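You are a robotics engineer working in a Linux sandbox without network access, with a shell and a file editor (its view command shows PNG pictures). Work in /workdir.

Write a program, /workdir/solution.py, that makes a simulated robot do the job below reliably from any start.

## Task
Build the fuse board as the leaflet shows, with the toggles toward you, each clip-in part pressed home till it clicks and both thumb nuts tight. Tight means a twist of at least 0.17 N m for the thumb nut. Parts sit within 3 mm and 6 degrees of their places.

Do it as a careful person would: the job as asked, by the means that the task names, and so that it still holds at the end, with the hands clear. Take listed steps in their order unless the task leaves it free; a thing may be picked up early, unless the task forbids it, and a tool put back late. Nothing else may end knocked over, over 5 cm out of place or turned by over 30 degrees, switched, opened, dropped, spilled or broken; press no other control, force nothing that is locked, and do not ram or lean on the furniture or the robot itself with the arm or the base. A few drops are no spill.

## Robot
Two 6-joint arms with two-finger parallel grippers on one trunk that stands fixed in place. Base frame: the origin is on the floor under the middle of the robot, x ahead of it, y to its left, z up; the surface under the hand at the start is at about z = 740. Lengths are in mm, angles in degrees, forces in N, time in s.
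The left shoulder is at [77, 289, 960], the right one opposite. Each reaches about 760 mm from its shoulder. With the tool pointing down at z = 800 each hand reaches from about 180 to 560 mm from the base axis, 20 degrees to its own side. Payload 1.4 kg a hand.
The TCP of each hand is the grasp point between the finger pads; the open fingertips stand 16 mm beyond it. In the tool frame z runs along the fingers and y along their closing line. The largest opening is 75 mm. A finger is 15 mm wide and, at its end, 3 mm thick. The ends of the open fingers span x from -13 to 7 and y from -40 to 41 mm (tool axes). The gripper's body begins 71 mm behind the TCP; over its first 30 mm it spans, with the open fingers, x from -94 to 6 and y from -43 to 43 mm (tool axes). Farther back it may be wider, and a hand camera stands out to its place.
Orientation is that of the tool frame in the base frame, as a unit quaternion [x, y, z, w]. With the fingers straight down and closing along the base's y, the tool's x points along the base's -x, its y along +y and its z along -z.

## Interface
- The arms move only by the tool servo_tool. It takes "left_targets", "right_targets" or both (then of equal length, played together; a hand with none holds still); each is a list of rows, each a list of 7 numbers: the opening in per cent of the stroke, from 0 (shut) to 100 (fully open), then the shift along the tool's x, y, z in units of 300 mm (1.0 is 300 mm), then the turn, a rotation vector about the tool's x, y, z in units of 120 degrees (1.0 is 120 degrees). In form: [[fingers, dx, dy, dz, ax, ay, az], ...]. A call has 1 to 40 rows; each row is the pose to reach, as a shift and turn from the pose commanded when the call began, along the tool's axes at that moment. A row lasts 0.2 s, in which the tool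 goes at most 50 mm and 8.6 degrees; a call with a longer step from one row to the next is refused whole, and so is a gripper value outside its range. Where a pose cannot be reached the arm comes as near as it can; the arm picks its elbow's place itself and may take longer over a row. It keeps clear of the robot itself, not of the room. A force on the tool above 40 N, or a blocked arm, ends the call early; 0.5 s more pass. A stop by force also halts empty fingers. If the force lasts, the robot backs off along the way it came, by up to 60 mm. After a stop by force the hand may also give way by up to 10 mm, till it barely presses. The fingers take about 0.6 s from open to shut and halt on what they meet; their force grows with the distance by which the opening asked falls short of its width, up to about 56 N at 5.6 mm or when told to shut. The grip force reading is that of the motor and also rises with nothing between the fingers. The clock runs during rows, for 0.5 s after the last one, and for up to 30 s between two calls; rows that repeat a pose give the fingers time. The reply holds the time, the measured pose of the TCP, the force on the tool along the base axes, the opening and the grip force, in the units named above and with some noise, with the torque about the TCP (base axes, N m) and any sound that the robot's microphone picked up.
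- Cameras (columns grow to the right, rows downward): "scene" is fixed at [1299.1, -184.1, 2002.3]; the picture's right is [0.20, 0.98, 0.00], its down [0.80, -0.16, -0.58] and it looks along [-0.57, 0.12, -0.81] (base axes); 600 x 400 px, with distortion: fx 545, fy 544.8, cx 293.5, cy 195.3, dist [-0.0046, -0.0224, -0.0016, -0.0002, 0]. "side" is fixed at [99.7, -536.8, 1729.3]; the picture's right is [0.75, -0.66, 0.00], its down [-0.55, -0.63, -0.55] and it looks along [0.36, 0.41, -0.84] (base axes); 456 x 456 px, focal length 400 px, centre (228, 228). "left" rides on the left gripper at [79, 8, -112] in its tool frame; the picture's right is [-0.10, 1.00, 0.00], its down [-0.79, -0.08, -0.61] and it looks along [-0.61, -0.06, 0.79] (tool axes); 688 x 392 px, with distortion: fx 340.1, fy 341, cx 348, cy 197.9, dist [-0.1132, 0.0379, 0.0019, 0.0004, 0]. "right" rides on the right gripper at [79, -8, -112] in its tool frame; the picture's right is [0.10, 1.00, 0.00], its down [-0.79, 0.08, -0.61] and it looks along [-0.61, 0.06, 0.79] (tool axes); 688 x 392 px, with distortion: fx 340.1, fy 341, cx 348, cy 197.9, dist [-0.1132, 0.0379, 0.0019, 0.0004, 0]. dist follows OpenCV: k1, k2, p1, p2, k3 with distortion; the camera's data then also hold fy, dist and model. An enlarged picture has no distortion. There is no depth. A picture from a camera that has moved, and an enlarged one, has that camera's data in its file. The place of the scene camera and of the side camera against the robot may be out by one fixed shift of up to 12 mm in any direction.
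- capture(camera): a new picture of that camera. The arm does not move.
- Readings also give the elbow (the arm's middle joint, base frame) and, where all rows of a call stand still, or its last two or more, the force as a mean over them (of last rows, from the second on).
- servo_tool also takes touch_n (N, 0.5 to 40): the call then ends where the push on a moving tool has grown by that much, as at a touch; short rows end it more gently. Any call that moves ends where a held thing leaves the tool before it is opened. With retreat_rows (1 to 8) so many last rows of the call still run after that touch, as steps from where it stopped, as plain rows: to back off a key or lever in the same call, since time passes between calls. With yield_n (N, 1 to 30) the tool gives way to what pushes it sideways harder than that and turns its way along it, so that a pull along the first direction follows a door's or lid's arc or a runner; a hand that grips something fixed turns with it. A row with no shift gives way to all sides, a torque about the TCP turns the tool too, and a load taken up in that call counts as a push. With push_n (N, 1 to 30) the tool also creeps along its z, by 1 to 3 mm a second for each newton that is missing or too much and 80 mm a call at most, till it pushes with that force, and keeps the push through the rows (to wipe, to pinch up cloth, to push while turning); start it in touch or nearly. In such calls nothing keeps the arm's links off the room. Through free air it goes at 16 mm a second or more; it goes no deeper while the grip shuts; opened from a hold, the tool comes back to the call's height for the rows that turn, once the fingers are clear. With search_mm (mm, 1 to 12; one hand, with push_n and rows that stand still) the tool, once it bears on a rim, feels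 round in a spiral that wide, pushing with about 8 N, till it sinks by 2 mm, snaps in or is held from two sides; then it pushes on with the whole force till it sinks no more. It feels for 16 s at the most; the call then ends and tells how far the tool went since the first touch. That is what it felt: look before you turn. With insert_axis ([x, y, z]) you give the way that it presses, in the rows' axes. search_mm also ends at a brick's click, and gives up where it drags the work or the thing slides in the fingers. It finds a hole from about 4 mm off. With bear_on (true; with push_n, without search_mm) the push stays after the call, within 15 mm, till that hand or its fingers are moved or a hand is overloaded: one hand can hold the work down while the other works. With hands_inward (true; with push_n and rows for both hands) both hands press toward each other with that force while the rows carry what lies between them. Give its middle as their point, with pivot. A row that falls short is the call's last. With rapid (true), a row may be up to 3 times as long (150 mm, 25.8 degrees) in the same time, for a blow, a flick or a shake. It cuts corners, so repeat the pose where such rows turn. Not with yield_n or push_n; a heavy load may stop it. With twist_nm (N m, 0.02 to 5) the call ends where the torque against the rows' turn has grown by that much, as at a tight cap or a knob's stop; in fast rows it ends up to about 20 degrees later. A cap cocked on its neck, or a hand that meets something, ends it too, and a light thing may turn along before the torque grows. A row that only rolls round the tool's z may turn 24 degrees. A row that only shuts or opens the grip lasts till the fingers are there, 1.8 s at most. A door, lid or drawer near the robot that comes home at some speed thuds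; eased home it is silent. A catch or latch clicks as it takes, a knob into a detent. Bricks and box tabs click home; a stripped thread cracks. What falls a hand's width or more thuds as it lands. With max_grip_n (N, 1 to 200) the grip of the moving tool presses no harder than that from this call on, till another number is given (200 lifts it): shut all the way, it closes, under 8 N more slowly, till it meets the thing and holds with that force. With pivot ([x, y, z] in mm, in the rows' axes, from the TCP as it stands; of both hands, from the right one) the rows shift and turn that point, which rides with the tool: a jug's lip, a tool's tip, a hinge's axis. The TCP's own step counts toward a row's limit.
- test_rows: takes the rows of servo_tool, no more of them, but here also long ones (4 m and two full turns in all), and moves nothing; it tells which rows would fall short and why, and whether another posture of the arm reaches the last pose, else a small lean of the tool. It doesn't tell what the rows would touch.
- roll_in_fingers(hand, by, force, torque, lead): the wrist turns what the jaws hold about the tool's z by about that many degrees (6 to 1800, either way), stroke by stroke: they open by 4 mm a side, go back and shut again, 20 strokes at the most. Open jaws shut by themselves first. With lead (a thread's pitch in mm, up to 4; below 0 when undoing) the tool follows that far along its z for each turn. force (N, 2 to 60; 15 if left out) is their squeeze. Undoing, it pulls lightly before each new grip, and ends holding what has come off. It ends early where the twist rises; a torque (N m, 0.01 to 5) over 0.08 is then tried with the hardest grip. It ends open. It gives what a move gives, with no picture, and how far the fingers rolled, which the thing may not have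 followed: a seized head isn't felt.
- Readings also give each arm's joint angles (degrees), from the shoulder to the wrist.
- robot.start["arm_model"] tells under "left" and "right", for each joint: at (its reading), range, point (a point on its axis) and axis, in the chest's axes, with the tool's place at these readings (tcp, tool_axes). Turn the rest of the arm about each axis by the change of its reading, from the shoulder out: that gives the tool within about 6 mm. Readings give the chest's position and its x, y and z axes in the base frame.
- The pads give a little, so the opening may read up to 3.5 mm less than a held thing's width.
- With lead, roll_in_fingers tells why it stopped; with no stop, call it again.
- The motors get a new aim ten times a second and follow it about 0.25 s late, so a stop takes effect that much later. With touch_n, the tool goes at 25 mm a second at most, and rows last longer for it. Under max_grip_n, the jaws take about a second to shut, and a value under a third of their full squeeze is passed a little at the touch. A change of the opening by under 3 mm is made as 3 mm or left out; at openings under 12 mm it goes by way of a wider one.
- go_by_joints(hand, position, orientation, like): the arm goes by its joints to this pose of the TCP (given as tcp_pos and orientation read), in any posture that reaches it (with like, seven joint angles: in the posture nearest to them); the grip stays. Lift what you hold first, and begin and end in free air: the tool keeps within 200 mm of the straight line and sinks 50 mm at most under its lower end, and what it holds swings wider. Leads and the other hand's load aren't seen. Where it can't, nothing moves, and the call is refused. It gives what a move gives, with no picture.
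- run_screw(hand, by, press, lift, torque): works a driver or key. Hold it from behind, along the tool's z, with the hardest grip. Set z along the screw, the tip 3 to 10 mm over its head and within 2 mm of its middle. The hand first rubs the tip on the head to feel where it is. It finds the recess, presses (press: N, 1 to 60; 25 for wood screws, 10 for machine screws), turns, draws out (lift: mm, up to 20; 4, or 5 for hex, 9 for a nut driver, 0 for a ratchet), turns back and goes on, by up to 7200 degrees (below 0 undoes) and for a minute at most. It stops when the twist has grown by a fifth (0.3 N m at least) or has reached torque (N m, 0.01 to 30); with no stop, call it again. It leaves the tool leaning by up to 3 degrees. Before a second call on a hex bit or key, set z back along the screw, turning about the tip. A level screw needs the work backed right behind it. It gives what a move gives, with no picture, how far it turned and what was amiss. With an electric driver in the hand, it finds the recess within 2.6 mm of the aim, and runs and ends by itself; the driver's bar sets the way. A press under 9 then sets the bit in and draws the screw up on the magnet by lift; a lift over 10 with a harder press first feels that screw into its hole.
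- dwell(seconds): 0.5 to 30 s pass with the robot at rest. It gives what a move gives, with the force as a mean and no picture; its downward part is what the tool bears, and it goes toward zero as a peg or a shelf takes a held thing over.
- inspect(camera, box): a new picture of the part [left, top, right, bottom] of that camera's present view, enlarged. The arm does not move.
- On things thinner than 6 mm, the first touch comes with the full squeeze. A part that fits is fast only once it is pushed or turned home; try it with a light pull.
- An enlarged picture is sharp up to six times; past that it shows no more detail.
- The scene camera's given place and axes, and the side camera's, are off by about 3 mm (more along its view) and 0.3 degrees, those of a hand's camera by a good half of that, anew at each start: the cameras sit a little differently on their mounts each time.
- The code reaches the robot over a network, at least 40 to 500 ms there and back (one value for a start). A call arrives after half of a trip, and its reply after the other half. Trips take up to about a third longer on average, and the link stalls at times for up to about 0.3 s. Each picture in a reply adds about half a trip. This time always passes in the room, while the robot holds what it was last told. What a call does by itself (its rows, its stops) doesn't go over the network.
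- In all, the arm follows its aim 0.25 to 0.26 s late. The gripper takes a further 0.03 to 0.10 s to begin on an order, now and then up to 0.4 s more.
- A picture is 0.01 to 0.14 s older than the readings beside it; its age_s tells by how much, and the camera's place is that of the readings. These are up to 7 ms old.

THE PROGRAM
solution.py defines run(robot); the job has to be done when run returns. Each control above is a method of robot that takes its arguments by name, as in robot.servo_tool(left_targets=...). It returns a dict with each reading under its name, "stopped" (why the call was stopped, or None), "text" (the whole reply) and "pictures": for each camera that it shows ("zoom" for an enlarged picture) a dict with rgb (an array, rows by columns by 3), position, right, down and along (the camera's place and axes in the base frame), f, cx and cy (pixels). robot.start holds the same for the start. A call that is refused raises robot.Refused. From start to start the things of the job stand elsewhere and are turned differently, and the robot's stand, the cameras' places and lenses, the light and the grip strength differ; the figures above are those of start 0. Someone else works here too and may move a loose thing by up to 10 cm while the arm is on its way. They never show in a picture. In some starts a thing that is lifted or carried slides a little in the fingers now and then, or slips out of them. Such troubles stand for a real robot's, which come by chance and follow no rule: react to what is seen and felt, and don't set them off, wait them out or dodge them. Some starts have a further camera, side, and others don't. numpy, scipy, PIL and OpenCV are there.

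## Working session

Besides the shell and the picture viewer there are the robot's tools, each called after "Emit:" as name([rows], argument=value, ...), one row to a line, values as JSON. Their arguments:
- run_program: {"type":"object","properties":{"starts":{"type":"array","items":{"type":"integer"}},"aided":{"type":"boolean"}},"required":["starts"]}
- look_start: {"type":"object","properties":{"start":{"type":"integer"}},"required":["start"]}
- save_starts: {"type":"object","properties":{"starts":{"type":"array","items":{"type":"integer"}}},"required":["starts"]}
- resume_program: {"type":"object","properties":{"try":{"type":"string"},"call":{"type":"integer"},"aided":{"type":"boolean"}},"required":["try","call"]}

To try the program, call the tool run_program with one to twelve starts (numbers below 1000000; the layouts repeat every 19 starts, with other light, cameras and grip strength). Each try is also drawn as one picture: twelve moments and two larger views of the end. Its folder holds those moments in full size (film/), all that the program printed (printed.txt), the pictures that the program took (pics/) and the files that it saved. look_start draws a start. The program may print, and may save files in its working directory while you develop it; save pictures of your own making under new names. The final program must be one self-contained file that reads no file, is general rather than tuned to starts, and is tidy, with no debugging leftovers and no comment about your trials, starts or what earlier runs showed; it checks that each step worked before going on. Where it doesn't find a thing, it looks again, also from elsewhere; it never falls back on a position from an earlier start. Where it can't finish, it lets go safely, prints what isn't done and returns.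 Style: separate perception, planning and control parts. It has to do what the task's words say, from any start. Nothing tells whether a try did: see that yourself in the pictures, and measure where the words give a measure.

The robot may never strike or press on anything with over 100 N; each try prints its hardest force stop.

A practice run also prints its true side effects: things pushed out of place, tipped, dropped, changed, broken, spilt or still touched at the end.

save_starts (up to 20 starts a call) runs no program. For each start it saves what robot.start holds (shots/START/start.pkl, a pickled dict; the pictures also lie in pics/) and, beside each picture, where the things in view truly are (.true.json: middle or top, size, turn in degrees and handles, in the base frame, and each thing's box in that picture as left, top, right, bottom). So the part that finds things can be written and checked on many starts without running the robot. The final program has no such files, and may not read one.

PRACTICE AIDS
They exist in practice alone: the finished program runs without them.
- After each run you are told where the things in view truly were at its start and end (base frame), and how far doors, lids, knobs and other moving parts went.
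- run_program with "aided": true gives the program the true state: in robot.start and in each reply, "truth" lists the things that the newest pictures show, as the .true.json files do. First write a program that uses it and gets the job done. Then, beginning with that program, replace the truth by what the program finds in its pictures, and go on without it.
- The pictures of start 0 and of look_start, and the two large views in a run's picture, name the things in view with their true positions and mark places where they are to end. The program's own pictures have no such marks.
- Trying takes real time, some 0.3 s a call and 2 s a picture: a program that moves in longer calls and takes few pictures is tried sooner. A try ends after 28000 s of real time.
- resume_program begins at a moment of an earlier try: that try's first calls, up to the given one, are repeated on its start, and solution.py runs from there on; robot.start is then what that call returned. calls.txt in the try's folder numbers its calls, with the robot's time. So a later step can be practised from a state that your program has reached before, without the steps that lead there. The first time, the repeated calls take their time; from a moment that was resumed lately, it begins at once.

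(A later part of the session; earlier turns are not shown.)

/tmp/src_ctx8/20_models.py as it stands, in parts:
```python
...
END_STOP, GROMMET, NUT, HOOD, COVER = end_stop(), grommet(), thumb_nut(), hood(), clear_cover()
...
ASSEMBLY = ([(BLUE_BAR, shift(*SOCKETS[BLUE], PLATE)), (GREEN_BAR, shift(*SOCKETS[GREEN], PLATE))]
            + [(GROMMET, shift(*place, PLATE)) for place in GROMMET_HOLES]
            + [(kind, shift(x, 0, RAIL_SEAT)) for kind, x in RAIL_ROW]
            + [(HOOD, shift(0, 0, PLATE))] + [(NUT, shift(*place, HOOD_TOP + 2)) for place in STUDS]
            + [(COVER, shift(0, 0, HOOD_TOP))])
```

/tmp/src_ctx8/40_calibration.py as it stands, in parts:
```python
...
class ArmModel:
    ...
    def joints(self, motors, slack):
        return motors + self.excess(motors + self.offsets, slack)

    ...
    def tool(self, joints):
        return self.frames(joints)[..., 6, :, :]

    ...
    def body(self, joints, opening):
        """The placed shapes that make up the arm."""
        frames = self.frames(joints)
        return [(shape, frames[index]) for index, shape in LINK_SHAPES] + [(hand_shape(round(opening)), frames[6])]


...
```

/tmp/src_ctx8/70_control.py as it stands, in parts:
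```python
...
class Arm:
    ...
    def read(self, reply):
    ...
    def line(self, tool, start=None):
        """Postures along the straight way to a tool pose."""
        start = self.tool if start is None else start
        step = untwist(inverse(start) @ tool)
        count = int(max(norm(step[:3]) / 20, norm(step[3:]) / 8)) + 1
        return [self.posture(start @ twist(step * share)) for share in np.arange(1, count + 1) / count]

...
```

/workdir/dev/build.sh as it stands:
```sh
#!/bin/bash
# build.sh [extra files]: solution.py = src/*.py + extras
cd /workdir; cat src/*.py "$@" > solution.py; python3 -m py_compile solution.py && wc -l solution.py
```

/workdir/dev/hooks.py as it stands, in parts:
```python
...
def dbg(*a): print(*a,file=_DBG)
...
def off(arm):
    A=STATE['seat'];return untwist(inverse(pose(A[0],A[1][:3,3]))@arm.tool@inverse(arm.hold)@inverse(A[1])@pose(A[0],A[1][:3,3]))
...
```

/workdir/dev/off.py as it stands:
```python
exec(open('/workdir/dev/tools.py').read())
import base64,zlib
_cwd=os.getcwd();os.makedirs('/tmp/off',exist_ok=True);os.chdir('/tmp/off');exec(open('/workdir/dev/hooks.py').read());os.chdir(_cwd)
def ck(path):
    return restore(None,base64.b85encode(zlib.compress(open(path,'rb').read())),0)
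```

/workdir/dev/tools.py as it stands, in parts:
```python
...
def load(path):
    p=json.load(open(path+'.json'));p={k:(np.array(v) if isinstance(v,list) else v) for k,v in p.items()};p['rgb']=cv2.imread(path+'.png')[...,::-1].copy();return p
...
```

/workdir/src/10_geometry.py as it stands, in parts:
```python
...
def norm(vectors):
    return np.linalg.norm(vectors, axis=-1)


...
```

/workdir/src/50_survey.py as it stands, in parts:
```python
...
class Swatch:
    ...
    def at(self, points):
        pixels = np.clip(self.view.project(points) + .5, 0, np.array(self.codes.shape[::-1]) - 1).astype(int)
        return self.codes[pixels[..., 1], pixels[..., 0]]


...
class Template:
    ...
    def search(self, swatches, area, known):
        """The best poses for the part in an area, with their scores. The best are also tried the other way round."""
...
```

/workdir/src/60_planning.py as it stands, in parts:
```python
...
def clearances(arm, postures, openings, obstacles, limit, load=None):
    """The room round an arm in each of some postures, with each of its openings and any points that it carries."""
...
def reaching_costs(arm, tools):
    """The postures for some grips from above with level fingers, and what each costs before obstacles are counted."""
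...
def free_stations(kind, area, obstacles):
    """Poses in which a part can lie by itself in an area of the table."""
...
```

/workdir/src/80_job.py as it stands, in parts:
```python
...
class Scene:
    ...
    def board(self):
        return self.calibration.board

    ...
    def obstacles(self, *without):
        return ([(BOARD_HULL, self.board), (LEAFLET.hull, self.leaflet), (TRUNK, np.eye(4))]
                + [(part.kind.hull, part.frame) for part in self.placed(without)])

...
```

```bash
cd /workdir; cat dev/log.sh; grep -n -A8 'def grommet' src/20_models.py | cut -c1-220; sed -n '/^class Kind/,/^UPRIGHT/p' src/20_models.py; awk '/CHECKPOINT 24[0-9]|CHECKPOINT 25[0-9]/{p=1} p' runs/047_start80/dbg.txt | head -75 | cut -c1-170
```

```text
#!/bin/bash
# log.sh RUN [from] : condensed debug log
grep -v "refit\|register\|settle\|CHECK\|  grip \|match\|reach \[" /workdir/runs/$1*/dbg.txt -h | cut -c1-${3:-150} | tail -n +${2:-1}
256:def grommet():
257-    solids = [disc(DARK, 0, 0, r, z) for r, z in ((10, (0, 6)), (14, (6, 15.8)), (10.2, (15.8, 19)), (7, (19, 22)), (4, (22, 25)))]
258-    hull = [disc(DARK, 0, 0, r, z, 12) for r, z in ((10, (0, 6)), (14, (6, 16)), (9, (16, 25)))]
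259-    return Kind('grommet', DARK, Shape(solids), Shape(hull), round_faces(14, 6, 16), [UPRIGHT], .1, ALL_ROUND)
260-
261-
262-def thumb_nut():
263-    solids = [disc(BRASS, 0, 0, 12.1, (0, 12)), disc(DARK, 0, 0, 3.25, (-.1, 12.1), 12)]
264-    return Kind('thumb nut', BRASS, Shape(solids), Shape([disc(BRASS, 0, 0, 12, (0, 12), 12)]), round_faces(12, 0, 12), [UPRIGHT], .3, ALL_ROUND, 25)
class Kind:
    """A sort of part: its telling paint, how it looks, what room it takes, where it can be held,
    how it can lie, its weight in N, the turns that leave it the same, and how hard it may be squeezed."""
    name: str
    key: int
    shape: Shape
    hull: Shape
    faces: list
    rests: list
    weight: float
    twins: tuple = (0,)
    squeeze: float = 200

    def __post_init__(self):
        self.twins = pose(rot_z(self.twins))
        self.skin = self.hull.skin(max(6, self.hull.radius / 8))
        self.key_points = np.vstack([solid.skin(max(2, self.hull.radius / 20)) for solid in self.shape.solids if solid.paint == self.key])
        self.round = len(self.twins) > 2
        self.rests = [self.resting(turn) for turn in self.rests]

    def resting(self, turn):
        """The pose with this turn whose lowest point is at zero, with its middle over the origin."""
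        middle = turn @ self.shape.middle
        return pose(turn, (-middle[0], -middle[1], -(self.shape.corners @ turn[2]).min()))


UPRIGHT = np.eye(3)
CHECKPOINT 254 t 552.8
STEP 3 grommet
MOVE grommet right seat 4.8 at [289. 126.] grip [-4.4  0.  26.1] [ 0.4  0.  -0.9] [-0.9  0.  -0.4] 28 goal [552.3 -50.7 756.9] 8s
    settle 2 [-0.5 -1.3 -0.7  0.4  0.1 -0.1]
    reach [ 5.6 -1.6  2.2  0.4  0.8 -0.1] q [62. 48. 89. 22. 92.  5.]
    grip right (0, 200) 26.2 51.3
    refit [-0.1 -0.  -0.1 -0.3 -0.1  0.1] TRUE-est [0.4 0.9 0.2] tilt 1 yaw -5.0
CHECKPOINT 270 t 601.0
    register [-0.2 -1.1  0.4  0.1 -0.1  0.2] v047
    refit [-0.6  0.1  0.8 -0.1  0.2 -0. ] TRUE-est [ 0.6  0.7 -0.6] tilt 14 yaw -33.0
    measured [ 0.1  9.2 60.6 14.7 -0.1 -0.1]
    settle 2 [-4.4  1.3 -2.6 -0.4 -0.5 -0.2]
    register [-1.   0.7  1.4 -0.1 -0.   0.2] v051
    refit [-0.  -0.1  0.  -0.  -0.   0. ] TRUE-est [-0.3  0.1  0.4] tilt 14 yaw -32.0
    measured [-4.7  6.  60.6 14.4  0.6  0.3]
    settle 2 [-1.4 -1.7 -0.3  0.1 -0.1 -0.1]
    register [ 0.1  0.3  0.   0.   0.1 -0. ] v053
    refit [ 0.  -0.   0.   0.  -0.1 -0. ] TRUE-est [-0.5 -0.1  0.3] tilt 14 yaw -32.0
    measured [ 0.3  5.2 57.7 14.3 -0.1  0.1]
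    at [ 0.9  4.2 15.8 14.  -0.2 -0.1] [0.1, -0.1, 2.6] [29. 50. 82. 15. 96. -4.]
    register [ 0.9  0.4 -1.6 -0.  -0.  -0.2] v055
    refit [-0. -0.  0. -0.  0.  0.] TRUE-est [1.4 0.3 0.1] tilt 14 yaw -33.0
    measured [ 0.7  2.3 16.8 14.1 -0.2  0. ]
    at [ 0.1  1.7  3.2 13.6 -0.1  0.1] [-0.3, -0.9, 5.9] 
    at [-0.3 -2.   1.5 13.8 -0.   0. ] [7.4, 2.4, 2.1] 
    at [-0.5 -3.4  0.4 -1.1 -0.4 -0.2] [-4.9, -3.7, 3.3] 
    anchor [-4.9, -3.7, 3.3] clicks 0
    grip right (34.2,) 34.2 0.2
    grip right (0, 200) 26.2 51.0
      said[303] stopped in row 6 (right hand): the arm was blocked (hand on something outside); the commanded pose is now the measured one
    anchor [-2.5, -0.4, 6.1] clicks 0
TROUBLE the grommet did not click ['carry_out', 'clip_in']
CHECKPOINT 305 t 668.0
TROUBLE no way to move it was found ['carry_out']
CHECKPOINT 305 t 668.0
TROUBLE no way to move it was found ['carry_out']
CHECKPOINT 305 t 668.0
TROUBLE no way to move it was found ['carry_out']
CHECKPOINT 305 t 668.0
TROUBLE no way to move it was found ['carry_out']
CHECKPOINT 305 t 668.0
TROUBLE no way to move it was found ['carry_out']
CHECKPOINT 305 t 668.0
TROUBLE no way to move it was found ['carry_out']
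CHECKPOINT 305 t 668.0
TROUBLE no way to move it was found ['carry_out']
CHECKPOINT 305 t 668.0
FAILED   self.pursue(lambda: self.filled(seat), plan, 8)
    ~~~~~~~~~~~^^^^^^^^^^^^^^^^^^^^^^^^^^^^^^^^^^^^
  File "solution.py", line 2394, in pursue
    raise trouble or Trouble('it took too many moves')
  File "solution.py", line 2389, in pursue
    self.carry_out(*plan())
    ~~~~~~~~~~~~~~^^^^^^^^^
  File "solution.py", line 2449, in new
    r=old(*a,**k)
  File "solution.py", line 2358, in carry_out
    raise Trouble('no way to move it was found')
<run_path>.Trouble: no way to move it was found

END rss 581 cpu 119
```

```bash
cd /workdir; awk '/CHECKPOINT 26[0-9]/{p=1} /CHECKPOINT 39/{p=0} p' runs/047_start124/dbg.txt | grep -v 'settle\|register' | head -75 | cut -c1-150; echo; awk '/CHECKPOINT 32[0-9]/{p=1} p' runs/047_start187/dbg.txt | grep -v 'settle\|register' | head -24 | cut -c1-150; python3 -c "
import json;d=json.load(open('shots/0/pics/000_scene.true.json')) if 0 else None
import glob;f=glob.glob('shots/0/**/*scene*.true.json',recursive=True)[0];d=json.load(open(f));d=d if isinstance(d,list) else d.get('things',d)
print([t for t in d if 'grom' in str(t)][0])"
```

```text
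{'name': 'cable grommet', 'centre': [292.0, 272.0, 752.0], 'size': [28.0, 28.0, 25.0], 'yaw': 15.0, 'tilt': 0, 'foot_top_z': [740.0, 765.0], 'box': [368, 140, 377, 149]}
```

```bash
cd /workdir; grep -n 'CHECK' runs/047_start124/dbg.txt | sed -n 5,16p | tr '\n' ' '; awk '/CHECKPOINT 281/{p=1} /CHECKPOINT 38|CHECKPOINT 39/{p=0} p' runs/047_start124/dbg.txt | grep -v 'settle\|register' | head -70 | cut -c1-150; echo; awk '/CHECKPOINT 344/{p=1} p' runs/047_start187/dbg.txt | grep -v 'settle\|register' | head -16 | cut -c1-150
```

```text
48:CHECKPOINT 151 t 318.8 67:CHECKPOINT 174 t 362.9 74:CHECKPOINT 186 t 400.8 93:CHECKPOINT 210 t 450.1 100:CHECKPOINT 220 t 480.1 118:CHECKPOINT 243 t 525.1 134:CHECKPOINT 281 t 623.3 160:CHECKPOINT 319 t 706.0 162:CHECKPOINT 319 t 706.0 175:CHECKPOINT 337 t 742.9 177:CHECKPOINT 337 t 742.9 190:CHECKPOINT 355 t 780.1 CHECKPOINT 281 t 623.3
    refit [-0.1 -0.1 -0.1 -0.3  0.1 -0. ] TRUE-est [ 2.   1.3 -0.5] tilt 13 yaw 129.0
    measured [  4.5  -0.8  54.4   9.  -10.6   0.1]
    refit [-0.  -0.   0.1 -0.1  0.1 -0. ] TRUE-est [ 2.4  1.5 -0.5] tilt 13 yaw 129.0
    measured [  3.7   0.9  53.4   9.1 -10.4  -0.1]
    at [ 2.   3.6 18.  10.1 -9.9 -0.1] [0.4, -0.2, 1.0] [ 25.  58.  65.  52. 101. -96.]
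    refit [  3.8  -0.    3.4   0.1 -15.7  -0.1] TRUE-est [1.3 2.7 2.4] tilt 13 yaw 129.0
    measured [-0.2  1.5 15.2  2.3  3.6  0.7]
    refit [ 2.2 -0.1  0.8 -0.5 -9.6 -0.2] TRUE-est [1.9 2.5 2.7] tilt 28 yaw 128.0
    measured [ 1.9 -2.6 11.   4.3 -2.4  0.2]
    refit [ 0.6 -0.   0.1 -0.1 -2.2  0. ] TRUE-est [0.8 2.6 1.7] tilt 38 yaw 128.0
    measured [ 0.3  2.4 17.2  8.8 -8.3 -0.1]
    at [  1.5  -0.1   5.1   9.7 -10.1   0.2] [-0.8, 0.6, 4.3] 
    at [ -1.7  -1.1   3.6  10.1 -10.   -0.1] [-3.0, -6.6, 5.4] 
    at [-4.8 -2.5  1.9 -0.2  0.6  0.3] [0.3, -0.9, 1.1] 
      said[317] stopped in row 12 (right hand): the arm was blocked; the commanded pose is now the measured one
    anchor [-0.9, 2.2, 4.7] clicks 3
TROUBLE the grommet did not click ['carry_out', 'clip_in']
CHECKPOINT 319 t 706.0
MOVE grommet right seat 3.1 at [ 550. -159.] grip [ 6.3  0.4 28.3] [-0.4 -0.  -0.9] [-0.9  0.   0.4] 27.3 goal [ 550.7 -161.2  756.9] 3s
CHECKPOINT 319 t 706.0
    refit [ 1.2 -0.1 -2.4 -0.  -0.  -0. ] TRUE-est [ 1.4  2.2 -0.2] tilt 18 yaw 140.0
    measured [-4.  -2.2 57.2 -0.5 14.3  0.3]
    at [-3.4  1.  18.1  0.3 13.9 -0.3] [0.5, -0.6, 2.5] [  24.   47.   87.   31.  101. -109.]
    refit [ 0.3 -0.   0.3  0.  -0.7 -0. ] TRUE-est [ 1.7  2.  -0.2] tilt 18 yaw 140.0
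    measured [-2.2  0.5 18.2 -0.3 14.2 -0.4]
    at [-3.2 -1.3  3.7  0.  13.7 -0. ] [-1.6, -0.8, 4.3] 
    at [-0.6 -1.9  2.9 -0.1 13.3 -0.1] [0.0, 5.9, 8.3] 
    at [ 3.1 -1.1  4.5  0.  -1.2 -0.3] [-4.6, -1.2, 5.0] 
    anchor [-9.3, 5.6, 27.5] clicks 3
TROUBLE the grommet did not click ['carry_out', 'clip_in']
CHECKPOINT 337 t 742.9
MOVE grommet right seat 3.9 at [ 554. -164.] grip [ 6.7  0.5 25.6] [-0.5 -0.  -0.9] [-0.9  0.   0.4] 27.3 goal [ 550.7 -161.2  756.9] 1s
CHECKPOINT 337 t 742.9
    refit [ 0.2 -0.  -1.   0.1  0.1 -0. ] TRUE-est [ 1.3  2.2 -1. ] tilt 17 yaw 140.0
    measured [-2.9 -2.  56.9  0.1 14.1  0.1]
    at [-3.8  0.8 17.6  0.1 14.   0.1] [0.6, 0.4, 2.0] [  25.   47.   87.   30.  102. -109.]
    refit [ 0.1  0.   0.1  0.  -0.1 -0.1] TRUE-est [ 1.3  2.7 -0.8] tilt 17 yaw 140.0
    measured [-3.4 -0.1 17.8 -0.1 13.9  0.2]
    at [-2.5 -1.3  3.7 -0.4 13.9 -0.2] [-1.1, 0.2, 5.6] 
    at [ 0.3 -1.5  3.6 -0.3 13.8  0.1] [3.8, 6.8, 1.6] 
    at [ 2.5 -1.1  4.6 -0.1 -0.9 -0.2] [-5.1, -0.8, 5.3] 
    anchor [-9.7, 3.2, 29.0] clicks 3
TROUBLE the grommet did not click ['carry_out', 'clip_in']
CHECKPOINT 355 t 780.1
MOVE grommet right seat 4.5 at [ 554. -163.] grip [ 6.6  0.4 24.8] [-0.4 -0.  -0.9] [-0.9  0.   0.4] 27.3 goal [ 550.7 -161.2  756.9] 1s
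CHECKPOINT 355 t 780.1
    refit [ 0.   0.  -0.5  0.1  0.   0. ] TRUE-est [ 1.5  2.3 -0.9] tilt 13 yaw 141.0
    measured [-3.8 -1.3 56.8 -0.  14.   0.1]
    at [-4.1 -0.2 17.4  0.1 14.1  0.1] [0.2, 1.3, 0.4] [  25.   47.   87.   30.  102. -109.]
    refit [ 0.   0.   0.1  0.   0.2 -0. ] TRUE-est [ 1.1  2.7 -0.6] tilt 13 yaw 141.0
    measured [-3.4 -0.8 17.5  0.1 13.9  0. ]
    at [-2.9 -0.4  3.6 -0.1 13.9 -0.1] [-1.0, -0.4, 4.7] 
    at [ 0.5 -0.6  4.1 -0.1 14.2  0.1] [2.9, 7.1, 1.3] 
    at [ 3.4  0.2  4.4  0.3 -0.9 -0.4] [-3.3, 0.2, 5.1] 
    anchor [-3.3, 0.2, 5.1] clicks 3
    grip right (34.3,) 34.3 0.0
    grip right (0, 200) 26.3 55.3
      said[372] heard: snap
    anchor [-0.7, 1.6, 15.5] clicks 4
    anchor [-2.2, -0.4, 1.6] clicks 4
    grip right (39.3,) 39.3 0.1
CHECKPOINT 376 t 817.6
STEP 5 end stop
MOVE end stop right set down 8.9 at [ 592. -438.] grip [-15.    8.4  21. ] [ 0.9 -0.4  0. ] [0.4 0.9 0. ] 30.0 goal [ 224.4 -675.6  744.9] 8s
    reach [-0.8 -0.3 -0.2 -0.  -0.   0.1] q [-14.  65.  57.  36.  90.   0.]
    grip right (0, 200) 29.1 54.8
    refit [-0.8 -0.1 -1.   0.1  0.3 -0.1] TRUE-est [ 0.8  1.6 -1.6] tilt 90 yaw -60.0
    refit [-0.1 -0.1 -0.1  0.4  0.5  0.3] TRUE-est [ 1.7  1.7 -2.4] tilt 90 yaw 138.0
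    anchor [-2.2, 1.8, 6.2] clicks 4

CHECKPOINT 344 t 833.5
    refit [-0.1 -0.   0.   0.   0.  -0. ] TRUE-est [ 1.3  1.4 -0.3] tilt 13 yaw -151.0
    measured [  2.5   0.7  51.1   9.3 -10.1   0.3]
    at [ 2.1  2.3 17.5  9.8 -9.9  0.2] [-1.1, -0.9, 1.4] [ 25.  57.  64.  54. 102. -96.]
    refit [  3.4  -0.1   3.5  -0.1 -12.7   0. ] TRUE-est [0.9 2.2 1.6] tilt 13 yaw -151.0
    measured [-0.1  0.8 14.8  3.3  0.9  0.8]
    refit [ 13.4  -0.1  10.6  -0.2 -54.8  -0.5] TRUE-est [1.2 2.7 3. ] tilt 26 yaw -151.0
    measured [ -5.7  -2.9  17.4 -18.   36.9   2.2]
CHECKPOINT 359 t 861.9
TROUBLE no way to move it was found ['carry_out']
CHECKPOINT 359 t 861.9
TROUBLE no way to move it was found ['carry_out']
CHECKPOINT 359 t 861.9
TROUBLE no way to move it was found ['carry_out']
CHECKPOINT 359 t 861.9
TROUBLE no way to move it was found ['carry_out']
```

```bash
cd /workdir; cat > dev/entries.py <<'E'
import sys,glob,re
pat=sys.argv[1]
for f in sorted(sum((glob.glob('runs/%s*/dbg.txt'%r) for r in sys.argv[2:]),[])):
    L=open(f).read().split('\n');idx=[i for i,l in enumerate(L) if l.startswith('MOVE')]+[len(L)]
    for a,b in zip(idx,idx[1:]):
        if re.search(pat,L[a]) and ' seat ' in L[a]:
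            S=L[a:b];at=[re.sub(r' +',' ',l.split(']')[0][7:]+']') for l in S if l.startswith('    at')]
            g=re.search(r'grip (\[.*?\]) (\[.*?\])',L[a]);an=[l[11:].split(' clicks')[0] for l in S if l.startswith('    anchor')]
            re_=[l for l in S if l.startswith('    reach')]
            print(f.split('/')[1][:3]+f.split('start')[1][:-8].rjust(4),L[a].split(' seat')[0].split()[-1][0],re.sub(r' +',' ',g[1]+g[2]),'reach',re.sub(r' +',' ',re_[0][10:26]) if re_ else '','|',*[' '.join(x.strip('[] ').split()[:3])+';' for x in at[-3:]],'RG' if sum(l.startswith('    grip') and '(0' in l for l in S)>bool(re_) else '', 'snap' if any('snap' in l for l in S) else 'FAIL',an[-2] if len(an)>1 else an)
E
python3 dev/entries.py grommet 037 04; grep -n 'collar(' src/20_models.py | cut -c1-200
```

```text
037   0 l [ 4.4 0. 24.9][-0.4 0. -0.9] reach [-1. -1.5 -0.2  | 3.1 1.6 3.8; -0.8 1.4 1.9; -3.4 2.5 0.1;  snap ['[1.6, -1.6, 16.4]']
037   0 l [-5.4 0. 24.3][ 0.5 0. -0.9] reach [-0.5 0.1 -0.1  | 1.5 2.7 3.1; 2.6 0.1 2.5; 3.1 -1.4 0.1;  snap ['[-7.5, 4.4, 21.8]']
037   0 r [ 6.3 0. 23.5][-0.6 0. -0.8] reach [ 0.4 -0.5 -0.9  | -1.5 -4.8 5.5; 2.7 2. 2.1; 4.3 3. 0.9;  snap ['[-10.9, -0.7, 21.7]']
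045   0 l [-4.4 0. 26.1][ 0.4 0. -0.9] reach [ 1.3 0.2 -0.1  | 3. -0.5 4.6; -0.1 -0.1 2.9; -3.6 1.4 1.4;  snap [0.9, -3.2, 16.3]
045   0 l [-5.4 0. 25.5][ 0.5 0. -0.9] reach [-0.1 0.2 -0.9  | 1. 1.8 3.8; 1.9 -1.6 3.4; 2.9 -2.8 1.;  snap [-10.0, 5.4, 21.1]
045   0 r [ 4.4 0. 26.1][-0.4 0. -0.9] reach [-0.2 -0.2 -0.2  | -0.2 2.3 3.5; -0.4 -0.9 3.7; -2.8 -3.7 0.3;  snap [4.2, -0.6, 15.3]
045  13 l [-4.4 0. 26.1][ 0.4 0. -0.9] reach [-0. 0.8 -1.6  | 3.2 -0.9 5.3; -3.3 -0.1 2.4; -4.9 0.8 1.4;  snap [1.9, -3.0, 17.0]
045  13 l [-5.4 0. 25.5][ 0.5 0. -0.9] reach [ 1. -0.3 -0.1  | -1.2 2.5 5.2; 1.3 -1. 2.7; 0.9 -2.8 1.1;  snap [-8.3, 5.5, 20.2]
045  13 r [ 4.4 0. 26.1][-0.4 0. -0.9] reach [-0.1 0.8 -0.1  | 0.1 1.5 3.2; -0.5 -1.5 2.9; -1. -3.9 -0.2;  snap [-5.5, -2.3, 25.9]
045   7 l [-5.4 0. 25.5][ 0.5 0. -0.9] reach [-1.6 0. -0.1  | 0.7 0.5 4.5; -1.9 -2.3 2.6; -2.8 -2.2 0.6;  snap [-9.7, 3.9, 20.9]
045   7 l [-5.4 0. 25.5][ 0.5 0. -0.9] reach [ 1.4 0.3 -0.6  | -0.5 1.4 3.9; 0.2 -2.1 3.; 0.7 -2.7 0.7;  snap [-9.6, 5.0, 20.1]
045   7 l [-6.3 0. 24.7][ 0.6 0. -0.8] reach [-0.1 0.5 0.2  | 3.8 -0.6 4.8; -3.2 0.7 1.9; -4.8 1.4 0.3;  snap [-11.8, 5.2, 20.9]
047 124 r [-5.4 0. 25.5][ 0.5 0. -0.9] reach [ 0.3 0.2 -0.7  | 0.1 2.3 3.5; 0.1 -1.2 3.; -0.6 -2.3 -0.3;  snap [1.1, 0.0, 16.0]
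047 124 r [ 6.3 0. 24.7][-0.6 0. -0.8] reach [-0.2 1.2 0.6  | -3.5 -0.4 5.1; 1.4 -0.2 2.4; 4. 0.3 0.5; RG snap [-2.4, 2.8, 23.9]
047 124 r [-1. 0. 26.][ 0. 0. -1.] reach [ 0. -0.9 -0.5  | 1.5 -0.1 5.1; -1.7 -1.1 3.6; -4.8 -2.5 1.9;  FAIL ['[-0.9, 2.2, 4.7]']
047 124 r [ 6.3 0.4 28.3][-0.4 -0. -0.9] reach  | -3.2 -1.3 3.7; -0.6 -1.9 2.9; 3.1 -1.1 4.5;  FAIL ['[-9.3, 5.6, 27.5]']
047 124 r [ 6.7 0.5 25.6][-0.5 -0. -0.9] reach  | -2.5 -1.3 3.7; 0.3 -1.5 3.6; 2.5 -1.1 4.6;  FAIL ['[-9.7, 3.2, 29.0]']
047 124 r [ 6.6 0.4 24.8][-0.4 -0. -0.9] reach  | -2.9 -0.4 3.6; 0.5 -0.6 4.1; 3.4 0.2 4.4; RG snap [-0.7, 1.6, 15.5]
047 187 r [-4.4 0. 26.1][ 0.4 0. -0.9] reach [ 0.1 -0.2 -0.2  | -3.6 1.9 5.6; 1.2 -0.4 2.9; 1.9 -1.1 0.1;  snap [3.7, 2.2, 11.6]
047 187 r [-3.6 0. 25.3][ 0.5 0. -0.9] reach [ 0.4 -0. 1.9  | -2.8 -4.2 5.1; 1.4 1.2 3.5; 3.5 1.9 0.1;  snap [1.3, 3.0, 14.7]
047 187 r [ 1. 0. 26.][ 0. 0. -1.] reach [ 0.8 0.2 -1.3  | 2.1 2.3 17.5;  FAIL []
047  20 l [-5.4 0. 25.5][ 0.5 0. -0.9] reach [ 0.2 1.3 0.5  | -0.7 2. 3.8; 0.4 -1. 3.6; 1.5 -2.8 1.1;  snap [-9.3, 5.1, 20.2]
047  20 r [-6.3 0. 24.7][ 0.6 0. -0.8] reach [-0.4 -0.6 0.1  | -2.2 -3.3 4.2; 1.8 0.1 3.; 4.3 0.9 2.4;  snap [-10.9, -0.4, 22.2]
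047  20 r [ 1. 0. 26.][ 0. 0. -1.] reach [ 0.8 -0.8 0.9  | 1.7 -0. 2.8; -2.4 -1.5 2.2; -3.2 -3.6 0.3;  snap [4.9, 1.7, 16.7]
047  60 l [-5.4 0. 25.5][ 0.5 0. -0.9] reach [-0. 0.2 -0.6  | 2.3 1. 6.4; -2.1 -1.2 3.; -2.3 -1. 1.1;  snap [4.5, -1.4, 11.9]
047  60 l [ 6.3 0. 24.7][-0.6 0. -0.8] reach [-0.9 1.3 -0.5  | 4.6 0.5 5.1; -2.3 1.2 2.7; -3.9 1.6 0.;  snap [2.0, -3.0, 13.7]
047  60 r [-6.3 0. 24.7][ 0.6 0. -0.8] reach [ 1. -0.7 -0.  | -4.1 0.3 5.; 1.6 0.3 1.6; 3.9 0.8 0.8;  snap [-12.9, -4.0, 20.8]
047  80 l [ 5.4 0. 25.5][-0.5 0. -0.9] reach [-0.9 -0.2 0.3  | 2.5 0.5 5.7; 0.9 0.1 3.9; -2.5 -1.9 0.9;  snap [-8.2, 5.9, 20.4]
047  80 r [-4.4 0. 26.1][ 0.4 0. -0.9] reach [ 5.6 -1.6 2.2  | 0.1 1.7 3.2; -0.3 -2. 1.5; -0.5 -3.4 0.4; RG FAIL [-4.9, -3.7, 3.3]
158:        solids += collar(WHITE, *place, [(10.7, PLATE), (14.9, PLATE), (14.9, 22.75), (11.9, 22.75), (10.7, 20.8)])
```

```bash
cd /workdir; awk '/CHECKPOINT 344/{p=1} p' runs/047_start187/dbg.txt | grep 'match\|register' | head -12; cat dev/m.py
```

```text
    register [-0.3  0.7  0.8 -0.2  0.1 -0. ] v063
    register [-0.2 -0.2 -0.4 -0.   0.  -0.1] v067
    register [ 0.2  0.2 -0.1 -0.1  0.   0.1] v069
import cv2,numpy as np,sys,glob
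# m.py RUN cols idx... -> /tmp/m.jpg
d=glob.glob('/workdir/runs/%03d_*'%int(sys.argv[1]) if sys.argv[1].isdigit() else '/workdir/runs/'+sys.argv[1])[0];c=int(sys.argv[2]);ims=[]
w=min(740,1500//c);h=w*430//740
for a in sys.argv[3:]:
    im=cv2.imread(d+('/v%03d.jpg'%int(a) if a.isdigit() else '/'+a));k=min(w/im.shape[1],h/im.shape[0]);im=cv2.resize(im,None,fx=k,fy=k,interpolation=cv2.INTER_AREA)
    b=np.zeros((h,w,3),'u1');b[:im.shape[0],:im.shape[1]]=im[:h,:w];cv2.putText(b,a,(3,12),0,.45,(0,255,255),1);ims.append(b)
while len(ims)%c: ims.append(ims[0]*0)
cv2.imwrite('/tmp/m.jpg',np.vstack([np.hstack(ims[i:i+c]) for i in range(0,len(ims),c)]))
```

```bash
cd /workdir; python3 dev/m.py 047_start187 3 66 68 70 71 72 67
```

```text
[ WARN:0@0.022] global loadsave.cpp:275 findDecoder imread_('/workdir/runs/047_start187/v072.jpg'): can't open/read file: check file path/integrity
Traceback (most recent call last):
  File "/workdir/dev/m.py", line 6, in <module>
    im=cv2.imread(d+('/v%03d.jpg'%int(a) if a.isdigit() else '/'+a));k=min(w/im.shape[1],h/im.shape[0]);im=cv2.resize(im,None,fx=k,fy=k,interpolation=cv2.INTER_AREA)
                                                                             ^^^^^^^^
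AttributeError: 'NoneType' object has no attribute 'shape'
```

View /tmp/m.jpg

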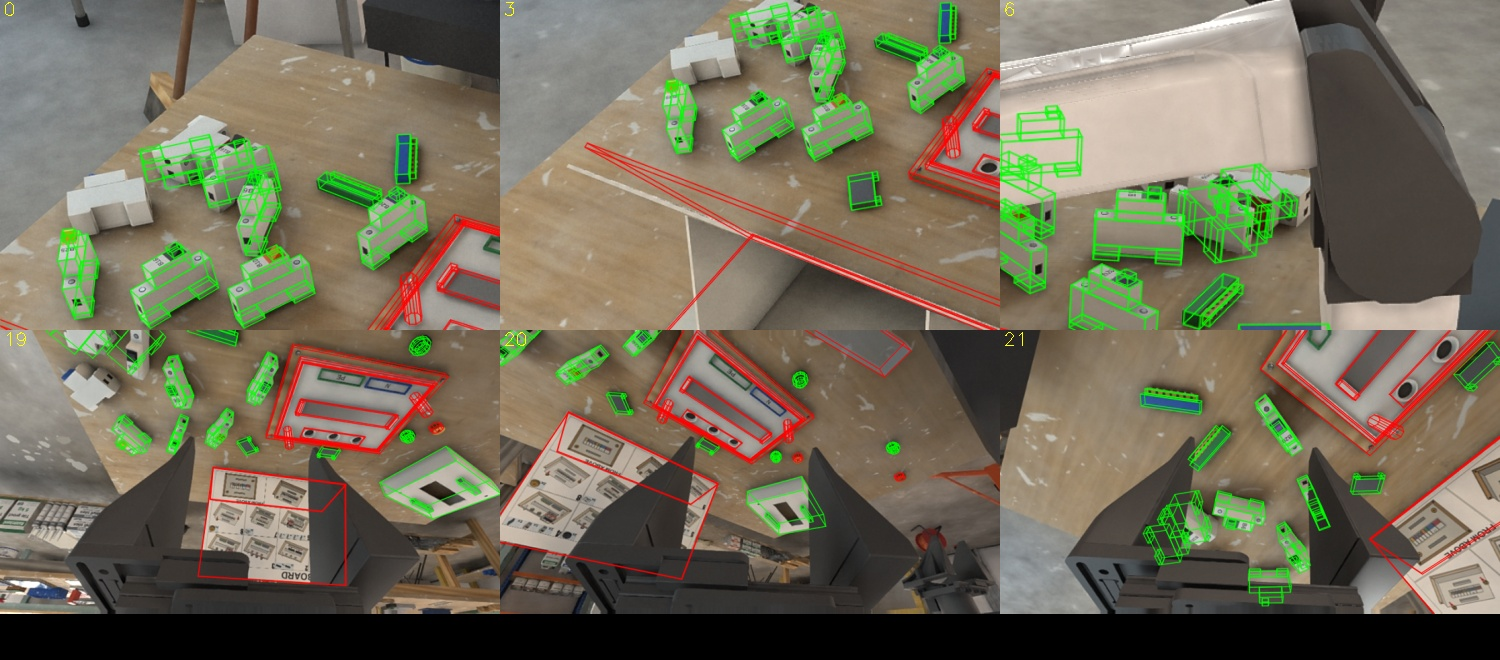

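```bash
cd /workdir; python3 dev/m.py 047_start187 3 64 66 68 70 71 67
```

```text
(no output)
```

View /tmp/m.jpg

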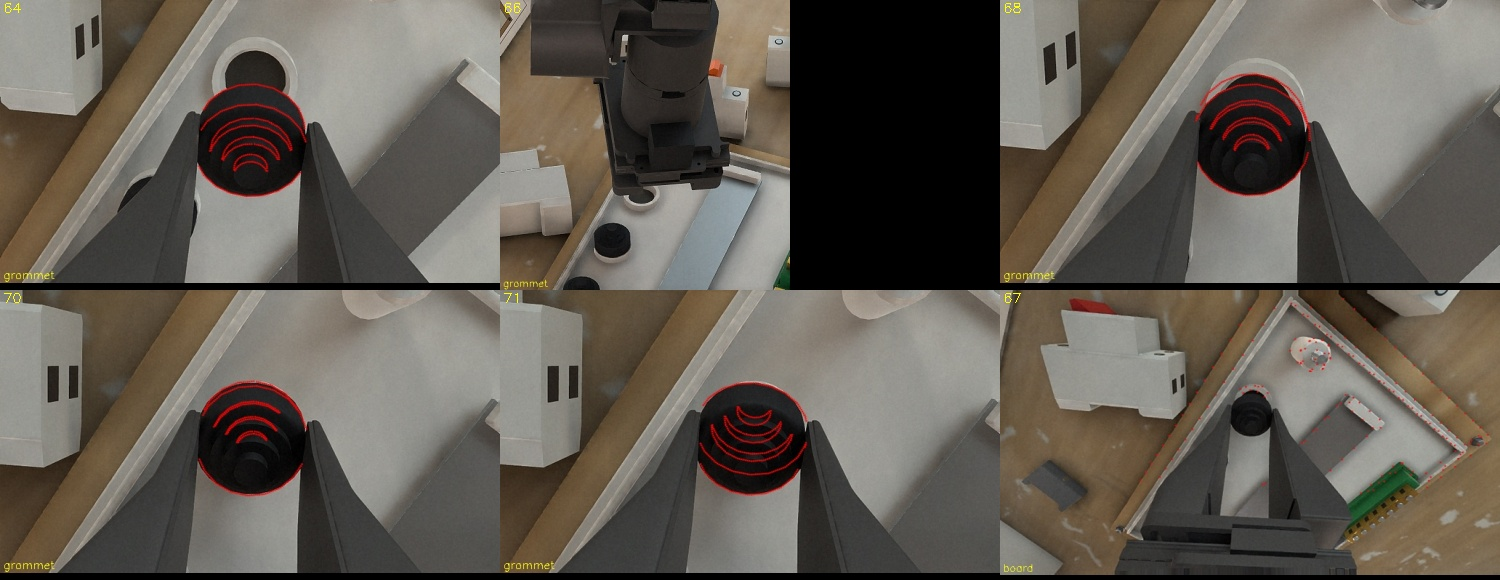

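```bash
cd /workdir; python3 - <<'E'
import glob,re,numpy as np
for f in sorted(glob.glob('runs/04[57]*/dbg.txt')):
    name=None;first=True
    for l in open(f):
        if l.startswith('MOVE'): name=' '.join(l.split()[1:3]);n=0
        if l.startswith('    grip') and '(0' in l: n=0
        if l.startswith('    refit'):
            v=np.array(l.split('[')[1].split(']')[0].split(),float);n+=1
            if n>1 and (np.linalg.norm(v[:3])>1.8 or abs(v[4])>2.5): print(f[5:17],name,n,v,l.split('TRUE-est')[-1].strip()[:40] if 'TRUE' in l else '')
E
```

```text
045_start0/d grommet right 2 [-1.1 -0.1  1.8  0.1  0.3 -0.1] [ 1.6  0.3 -0.5] tilt 14 yaw 161.0
045_start13/ green terminal 3 [-0.2  0.1  0.4  0.1  2.6 -0. ] [ 0.1 -0.6  0.6] tilt 8 yaw 90.0
045_start7/d end stop 2 [-1.2  0.4  1.1 -0.1  2.8 -0.1] [1.  0.6 0.5] tilt 6 yaw -90.0
045_start7/d thumb nut 2 [ 2.3 -0.  -3.9 -0.   0.5  0.2] 
045_start7/d clear cover 4 [ 1.7 -0.3  1.6 -0.1 -0.4 -0.1] 
045_start7/d clear cover 5 [-1.7  0.2 -1.7  0.   0.3 -0.1] 
045_start7/d clear cover 6 [ 1.9 -0.2  1.9  0.  -0.2 -0.1] 
047_start124 grommet right 2 [-0.9  0.   1.6  0.   0.2 -0. ] [ 2.5  1.5 -0.8] tilt 13 yaw -173.0
047_start124 grommet right 4 [  3.8  -0.    3.4   0.1 -15.7  -0.1] [1.3 2.7 2.4] tilt 13 yaw 129.0
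047_start124 grommet right 5 [ 2.2 -0.1  0.8 -0.5 -9.6 -0.2] [1.9 2.5 2.7] tilt 28 yaw 128.0
047_start124 end stop 2 [ 1.2  0.  -1.8  0.1 -0.8 -0.1] [1.3 0.2 0.6] tilt 7 yaw -90.0
047_start124 red main 2 [ 1.  -0.4 -1.6  0.  -0.1  0.1] [ 3.   0.6 -1.1] tilt 6 yaw -90.0
047_start124 black breaker 2 [ 0.9 -0.  -1.7  0.   0.  -0. ] [1.8 0.9 0.1] tilt 6 yaw -90.0
047_start124 thumb nut 2 [ 2.6 -0.2 -4.7  0.2  0.4 -0.1] 
047_start187 grommet right 2 [-1.   0.   1.6  0.1  1.6 -0.1] [ 1.9  1.5 -0.5] tilt 13 yaw -22.0
047_start187 grommet right 3 [  3.4  -0.1   3.5  -0.1 -12.7   0. ] [0.9 2.2 1.6] tilt 13 yaw -151.0
047_start187 grommet right 4 [ 13.4  -0.1  10.6  -0.2 -54.8  -0.5] [1.2 2.7 3. ] tilt 26 yaw -151.0
047_start20/ green terminal 3 [ 0.   0.1 -0.5 -0.5 -2.8  0. ] [ 0.2 -0.3 -1.2] tilt 10 yaw 90.0
047_start20/ grommet left 2 [-1.2  0.   2.2  0.1  0.1 -0.1] [-0.  -0.6 -0.6] tilt 14 yaw -68.0
047_start60/ grommet left 2 [-1.1 -0.1  1.8 -0.3  0.3  0.2] [ 1.4 -1.  -0.4] tilt 14 yaw -16.0
047_start60/ end stop 2 [ 0.1 -0.6 -0.  -0.   7.1 -0. ] [-0.9 -1.4  1. ] tilt 6 yaw 0.0
047_start60/ black breaker 2 [ 1.4  0.1  2.2 -0.1  3.7 -0. ] [ 1.7  0.3 -0.8] tilt 4 yaw -135.0
047_start80/ blue terminal 3 [ 0.2  0.1 -0.4 -0.8 -3.5  0. ] [ 0.5  1.2 -0.1] tilt 11 yaw 89.0
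```

```bash
cd /workdir; sed -n '255,270p' runs/047_start80/calls.txt | cut -c1-120; awk '$1==-1 && $3==-1' runs/047_start80/fric.txt | awk '$4>55 && $4<68 && $5>40' | cut -d' ' -f2,4-27 | tail -12; grep -h '    reach' runs/04[57]*/dbg.txt | python3 -c "
import sys,numpy as np
v=np.array([l.split('[')[1].split(']')[0].split() for l in sys.stdin],float);n=np.linalg.norm(v[:,:3],axis=1);print(len(v),np.percentile(n,[50,90,97]),np.sort(n)[-10:])"
```

```text
255 568.7 s servo_tool
256 571.5 s servo_tool
257 574.2 s servo_tool
258 576.6 s servo_tool
259 578.4 s servo_tool
260 578.7 s capture
261 581.1 s servo_tool
262 583.1 s servo_tool
263 585.3 s servo_tool
264 587.4 s servo_tool
265 591.7 s servo_tool
266 593.3 s servo_tool
267 595.2 s servo_tool
268 597.1 s servo_tool
269 601.0 s servo_tool
270 601.4 s inspect
200 61.35 40.81 80.47 36.55 92.76 5.0 1.0 1.0 -1.0 -1.0 1.0 1.0 0.11 1.46 -0.83 -1.12 -0.08 1.49 -0.47 0.51 -1.04 0.45 1.4 -0.28
25 61.71 40.02 81.79 36.19 91.67 5.09 0.0 0.0 1.0 -1.0 0.0 1.0 -0.01 1.49 1.06 -1.02 -0.09 1.5 -0.02 0.05 -0.29 0.34 0.36 -0.09
40 61.85 47.94 88.32 21.66 91.67 5.2 0.0 1.0 1.0 -1.0 -0.0 0.0 -0.01 1.35 0.88 -0.65 -1.93 1.58 -0.02 0.24 0.04 -0.26 0.31 -0.11
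25 61.85 47.91 88.81 22.0 91.68 5.2 0.0 -0.0 -1.0 0.0 -0.0 0.0 -0.13 -1.67 -1.49 2.47 -1.74 1.58 -0.02 0.21 0.53 0.08 0.31 -0.11
171 [1.18743421 1.9        3.04463112] [ 2.26715681  2.30867928  2.53179778  3.          3.04959014  3.27719392
  4.61952378  4.83632092  6.22575297 10.7939798 ]
```

```bash
cd /workdir; dev/build.sh; cat > /tmp/t.py <<'E'
exec(open('/workdir/dev/off.py').read())
s=ck('/workdir/runs/047_start80/ck305.pkl');arm=s.arms[1];part=arm.held
print(arm.hold.round(2),arm.width)
ob=s.obstacles(part);seat=s.board@ASSEMBLY[3][1]
po,c=reaching_costs(arm,(seat@GROMMET.twins)@arm.hold);print(c.min(),clearances(arm,po[np.isfinite(c)],[arm.width-2,arm.width+13],ob,6))
st=free_stations(GROMMET,s.area,ob);po,c=reaching_costs(arm,st@arm.hold);print(len(st),c.min(),np.isfinite(c).sum())
for n in (336,354):
    s=ck('/workdir/runs/047_start20/ck%d.pkl'%n);L,R=s.arms
    print(L.tool[:3,3],R.tool[:3,3],L.joints,R.joints,clearances(L,L.joints[None],[L.width],R.body(),200))
E
python3 /tmp/t.py; grep -h 'said' runs/047_start20/dbg.txt | grep -v snap | cut -c1-260 | head -8; sed -n '/^LINK/,+6p' src/20_models.py | cut -c1-200 | head -14; grep -n 'rests\|return Kind' src/20_models.py | cut -c1-220
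```

```text
2426 solution.py
[[ -0.9   0.    0.3 -16.3]
 [ -0.    1.   -0.   -0.1]
 [ -0.3  -0.   -0.9  16.2]
 [  0.    0.    0.    1. ]] 25.8
0.41283115064047526 [-4.3 -4.3 -4.3 -4.3 -4.3 -4.3 -4.3 -4.3 -4.3]
192 0.09102151285435284 59
[303.  401.4 984.3] [ 556.9 -110.8  823.7] [-23.1   4.7  98.5  76.6  90.   -2.7] [  25.2   59.8   50.7   70.1   87.6 -109.7] [200.]
[259.1 333.8 954.8] [263.3 211.4 921.3] [ -5.1  -8.4 117.8  70.9  93.1  -9. ] [69.  35.3 77.2 27.9 85.5 -4.4] [7.]
      said[104] heard: thud, thud
      said[347] stopped in row 5 (right hand): the held thing left the tool; the commanded pose is now the measured one
      said[351] left hand out of reach, approached as far as the arm can: row 11 (row 11: the arm would meet the other arm; short by 17.0 mm and 1.0 degrees)
      said[371] left hand out of reach, approached as far as the arm can: row 8 (row 8: the arm would meet the other arm; short by 15.0 mm and 3.0 degrees)
      said[373] right hand out of reach, approached as far as the arm can: row 1 (row 1: the arm would meet the other arm; short by 13.0 mm and 2.0 degrees)
      said[375] right hand out of reach, approached as far as the arm can: row 3 (row 3: the arm would meet the other arm; short by 27.0 mm and 2.0 degrees)
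      said[377] right hand out of reach, approached as far as the arm can: row 3 (row 3: the arm would meet the other arm; short by 27.0 mm and 2.0 degrees)
      said[379] right hand out of reach, approached as far as the arm can: row 2 (row 2: the arm would meet the other arm; short by 3.0 mm and 0.0 degrees)
LINKS = ((20, 0, 0), (0, 0, 264), (-60, 0, 245), (0, 0, 74), (0, 0, 35.3), (44, 0, 131))
LINK_MASSES = ((1, (0, 0, 150), 1.5), (2, (-50, 0, 130), 1.2), (3, (0, 0, 40), .5), (6, (-35, 0, -110), 1))
STROKE = 75
FINGERTIP = 16
FINGER_SECTIONS = ((16, -6.5, 3), (0, -20, 5.5), (-20, -37, 10), (-40, -57, 18), (-54, -94, 24), (-62, -94, 25))
CAMERA_MOUNTS = {side: pose(rot_z(-174.4 * side) @ rot_y(37.71) @ rot_z(-90), (79, 7.85 * side, -111.93)) for side in (1, -1)}

LINK_SHAPES = [(index, Shape([solid])) for index, solid in (
    (0, box(DARK, (-50, 70), 50, (-70, 55))), (1, box(DARK, 40, 42, (50, 300))),
    (2, box(DARK, (-95, 30), 40, (-30, 100))), (2, box(DARK, (-95, -25), 38, (100, 275))),
    (3, box(DARK, 38, 45, (-35, 45))), (3, box(DARK, (-100, 38), 34, (42, 106))))]
LINK_POINTS = [(index, shape.skin(40)) for index, shape in LINK_SHAPES[1:]]
TRUNK = Shape([box(DARK, (-200, 172), 455, (700, 890)), box(DARK, (-100, 60), 50, (890, 1700))])

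197:    rests: list
207:        self.rests = [self.resting(turn) for turn in self.rests]
234:    return Kind(name, paint, Shape(solids), Shape(hull), faces, [UPRIGHT, *ON_FLANK], poles)
241:    return Kind('end stop', SLATE, Shape([body] + rail_feet(SLATE, 4.9, 24, .3)), Shape(hull), faces, [UPRIGHT, ON_FLANK[0]], .15, (0, 180))
249:    return Kind(name, paint, Shape(hull + holes + screws), Shape(hull), faces, [UPRIGHT, rot_x(90)], .5, (0, 180))
259:    return Kind('grommet', DARK, Shape(solids), Shape(hull), round_faces(14, 6, 16), [UPRIGHT], .1, ALL_ROUND)
264:    return Kind('thumb nut', BRASS, Shape(solids), Shape([disc(BRASS, 0, 0, 12, (0, 12), 12)]), round_faces(12, 0, 12), [UPRIGHT], .3, ALL_ROUND, 25)
273:    return Kind('hood', GREY, Shape(solids), Shape([box(WHITE, 135, 95, (0, 50))] + handles), faces, [UPRIGHT], 3, (0, 180))
278:    return Kind('clear cover', CLEAR, shape, shape, [Faces((0, 0, 14), Y, 51.4, X, (92, 14))], [UPRIGHT], .5, (0, 180), 20)
285:    return Kind('leaflet', WHITE, shape, hull, [], [UPRIGHT], 0)
```

```bash
cd /workdir; cat > /tmp/t.py <<'E'
import numpy as np,sys,matplotlib
matplotlib.use('Agg');import matplotlib.pyplot as P
fig,ax=P.subplots(4,6,figsize=(18,9))
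for r,(run,side) in enumerate((('047_start80',-1),('047_start80',1),('047_start124',-1),('047_start60',1))):
    D=np.loadtxt('runs/%s/fric.txt'%run);D=D[D[:,0]==side]
    for j in range(6):
        w=D[:,9+j];l=D[:,15+j];n=np.arange(len(D))
        ax[r,j].plot(n[w>0],l[w>0],'r.',n[w<0],l[w<0],'b.',ms=3);ax[r,j].set_title('%s %d J%d'%(run,side,j+1),fontsize=8);ax[r,j].grid()
P.tight_layout();P.savefig('/tmp/p.png',dpi=80)
E
python3 /tmp/t.py
```

```text
Traceback (most recent call last):
  File "/tmp/t.py", line 1, in <module>
    import numpy as np,sys,matplotlib
ModuleNotFoundError: No module named 'matplotlib'
```

View /tmp/p.png

```text
The path /tmp/p.png does not exist. Please provide a valid path.
```

```bash
cd /workdir; cat > dev/fricplot.py <<'E'
import numpy as np,sys,cv2
rows=[]
for a in sys.argv[1:]:
    run,side=a.split(':');D=np.loadtxt('runs/%s/fric.txt'%run);D=D[D[:,0]==int(side)];row=[]
    for j in range(6):
        im=np.full((180,250,3),255,'u1')
        for g in range(-3,4): cv2.line(im,(0,90-g*28),(250,90-g*28),(200,200,200) if g else (100,100,100))
        for n,(w,l) in enumerate(zip(D[:,9+j],D[:,15+j])):
            if w: cv2.circle(im,(int(5+240*n/len(D)),int(90-l*28)),1,(0,0,255) if w>0 else (255,0,0),-1)
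        cv2.putText(im,'%s J%d'%(a[4:],j+1),(2,12),0,.4,(0,0,0));im[:,0]=0;im[0]=0;row.append(im)
    rows.append(np.hstack(row))
cv2.imwrite('/tmp/p.png',np.vstack(rows))
E
python3 dev/fricplot.py 047_start80:-1 047_start80:1 047_start124:-1 047_start60:1
```

```text
(no output)
```

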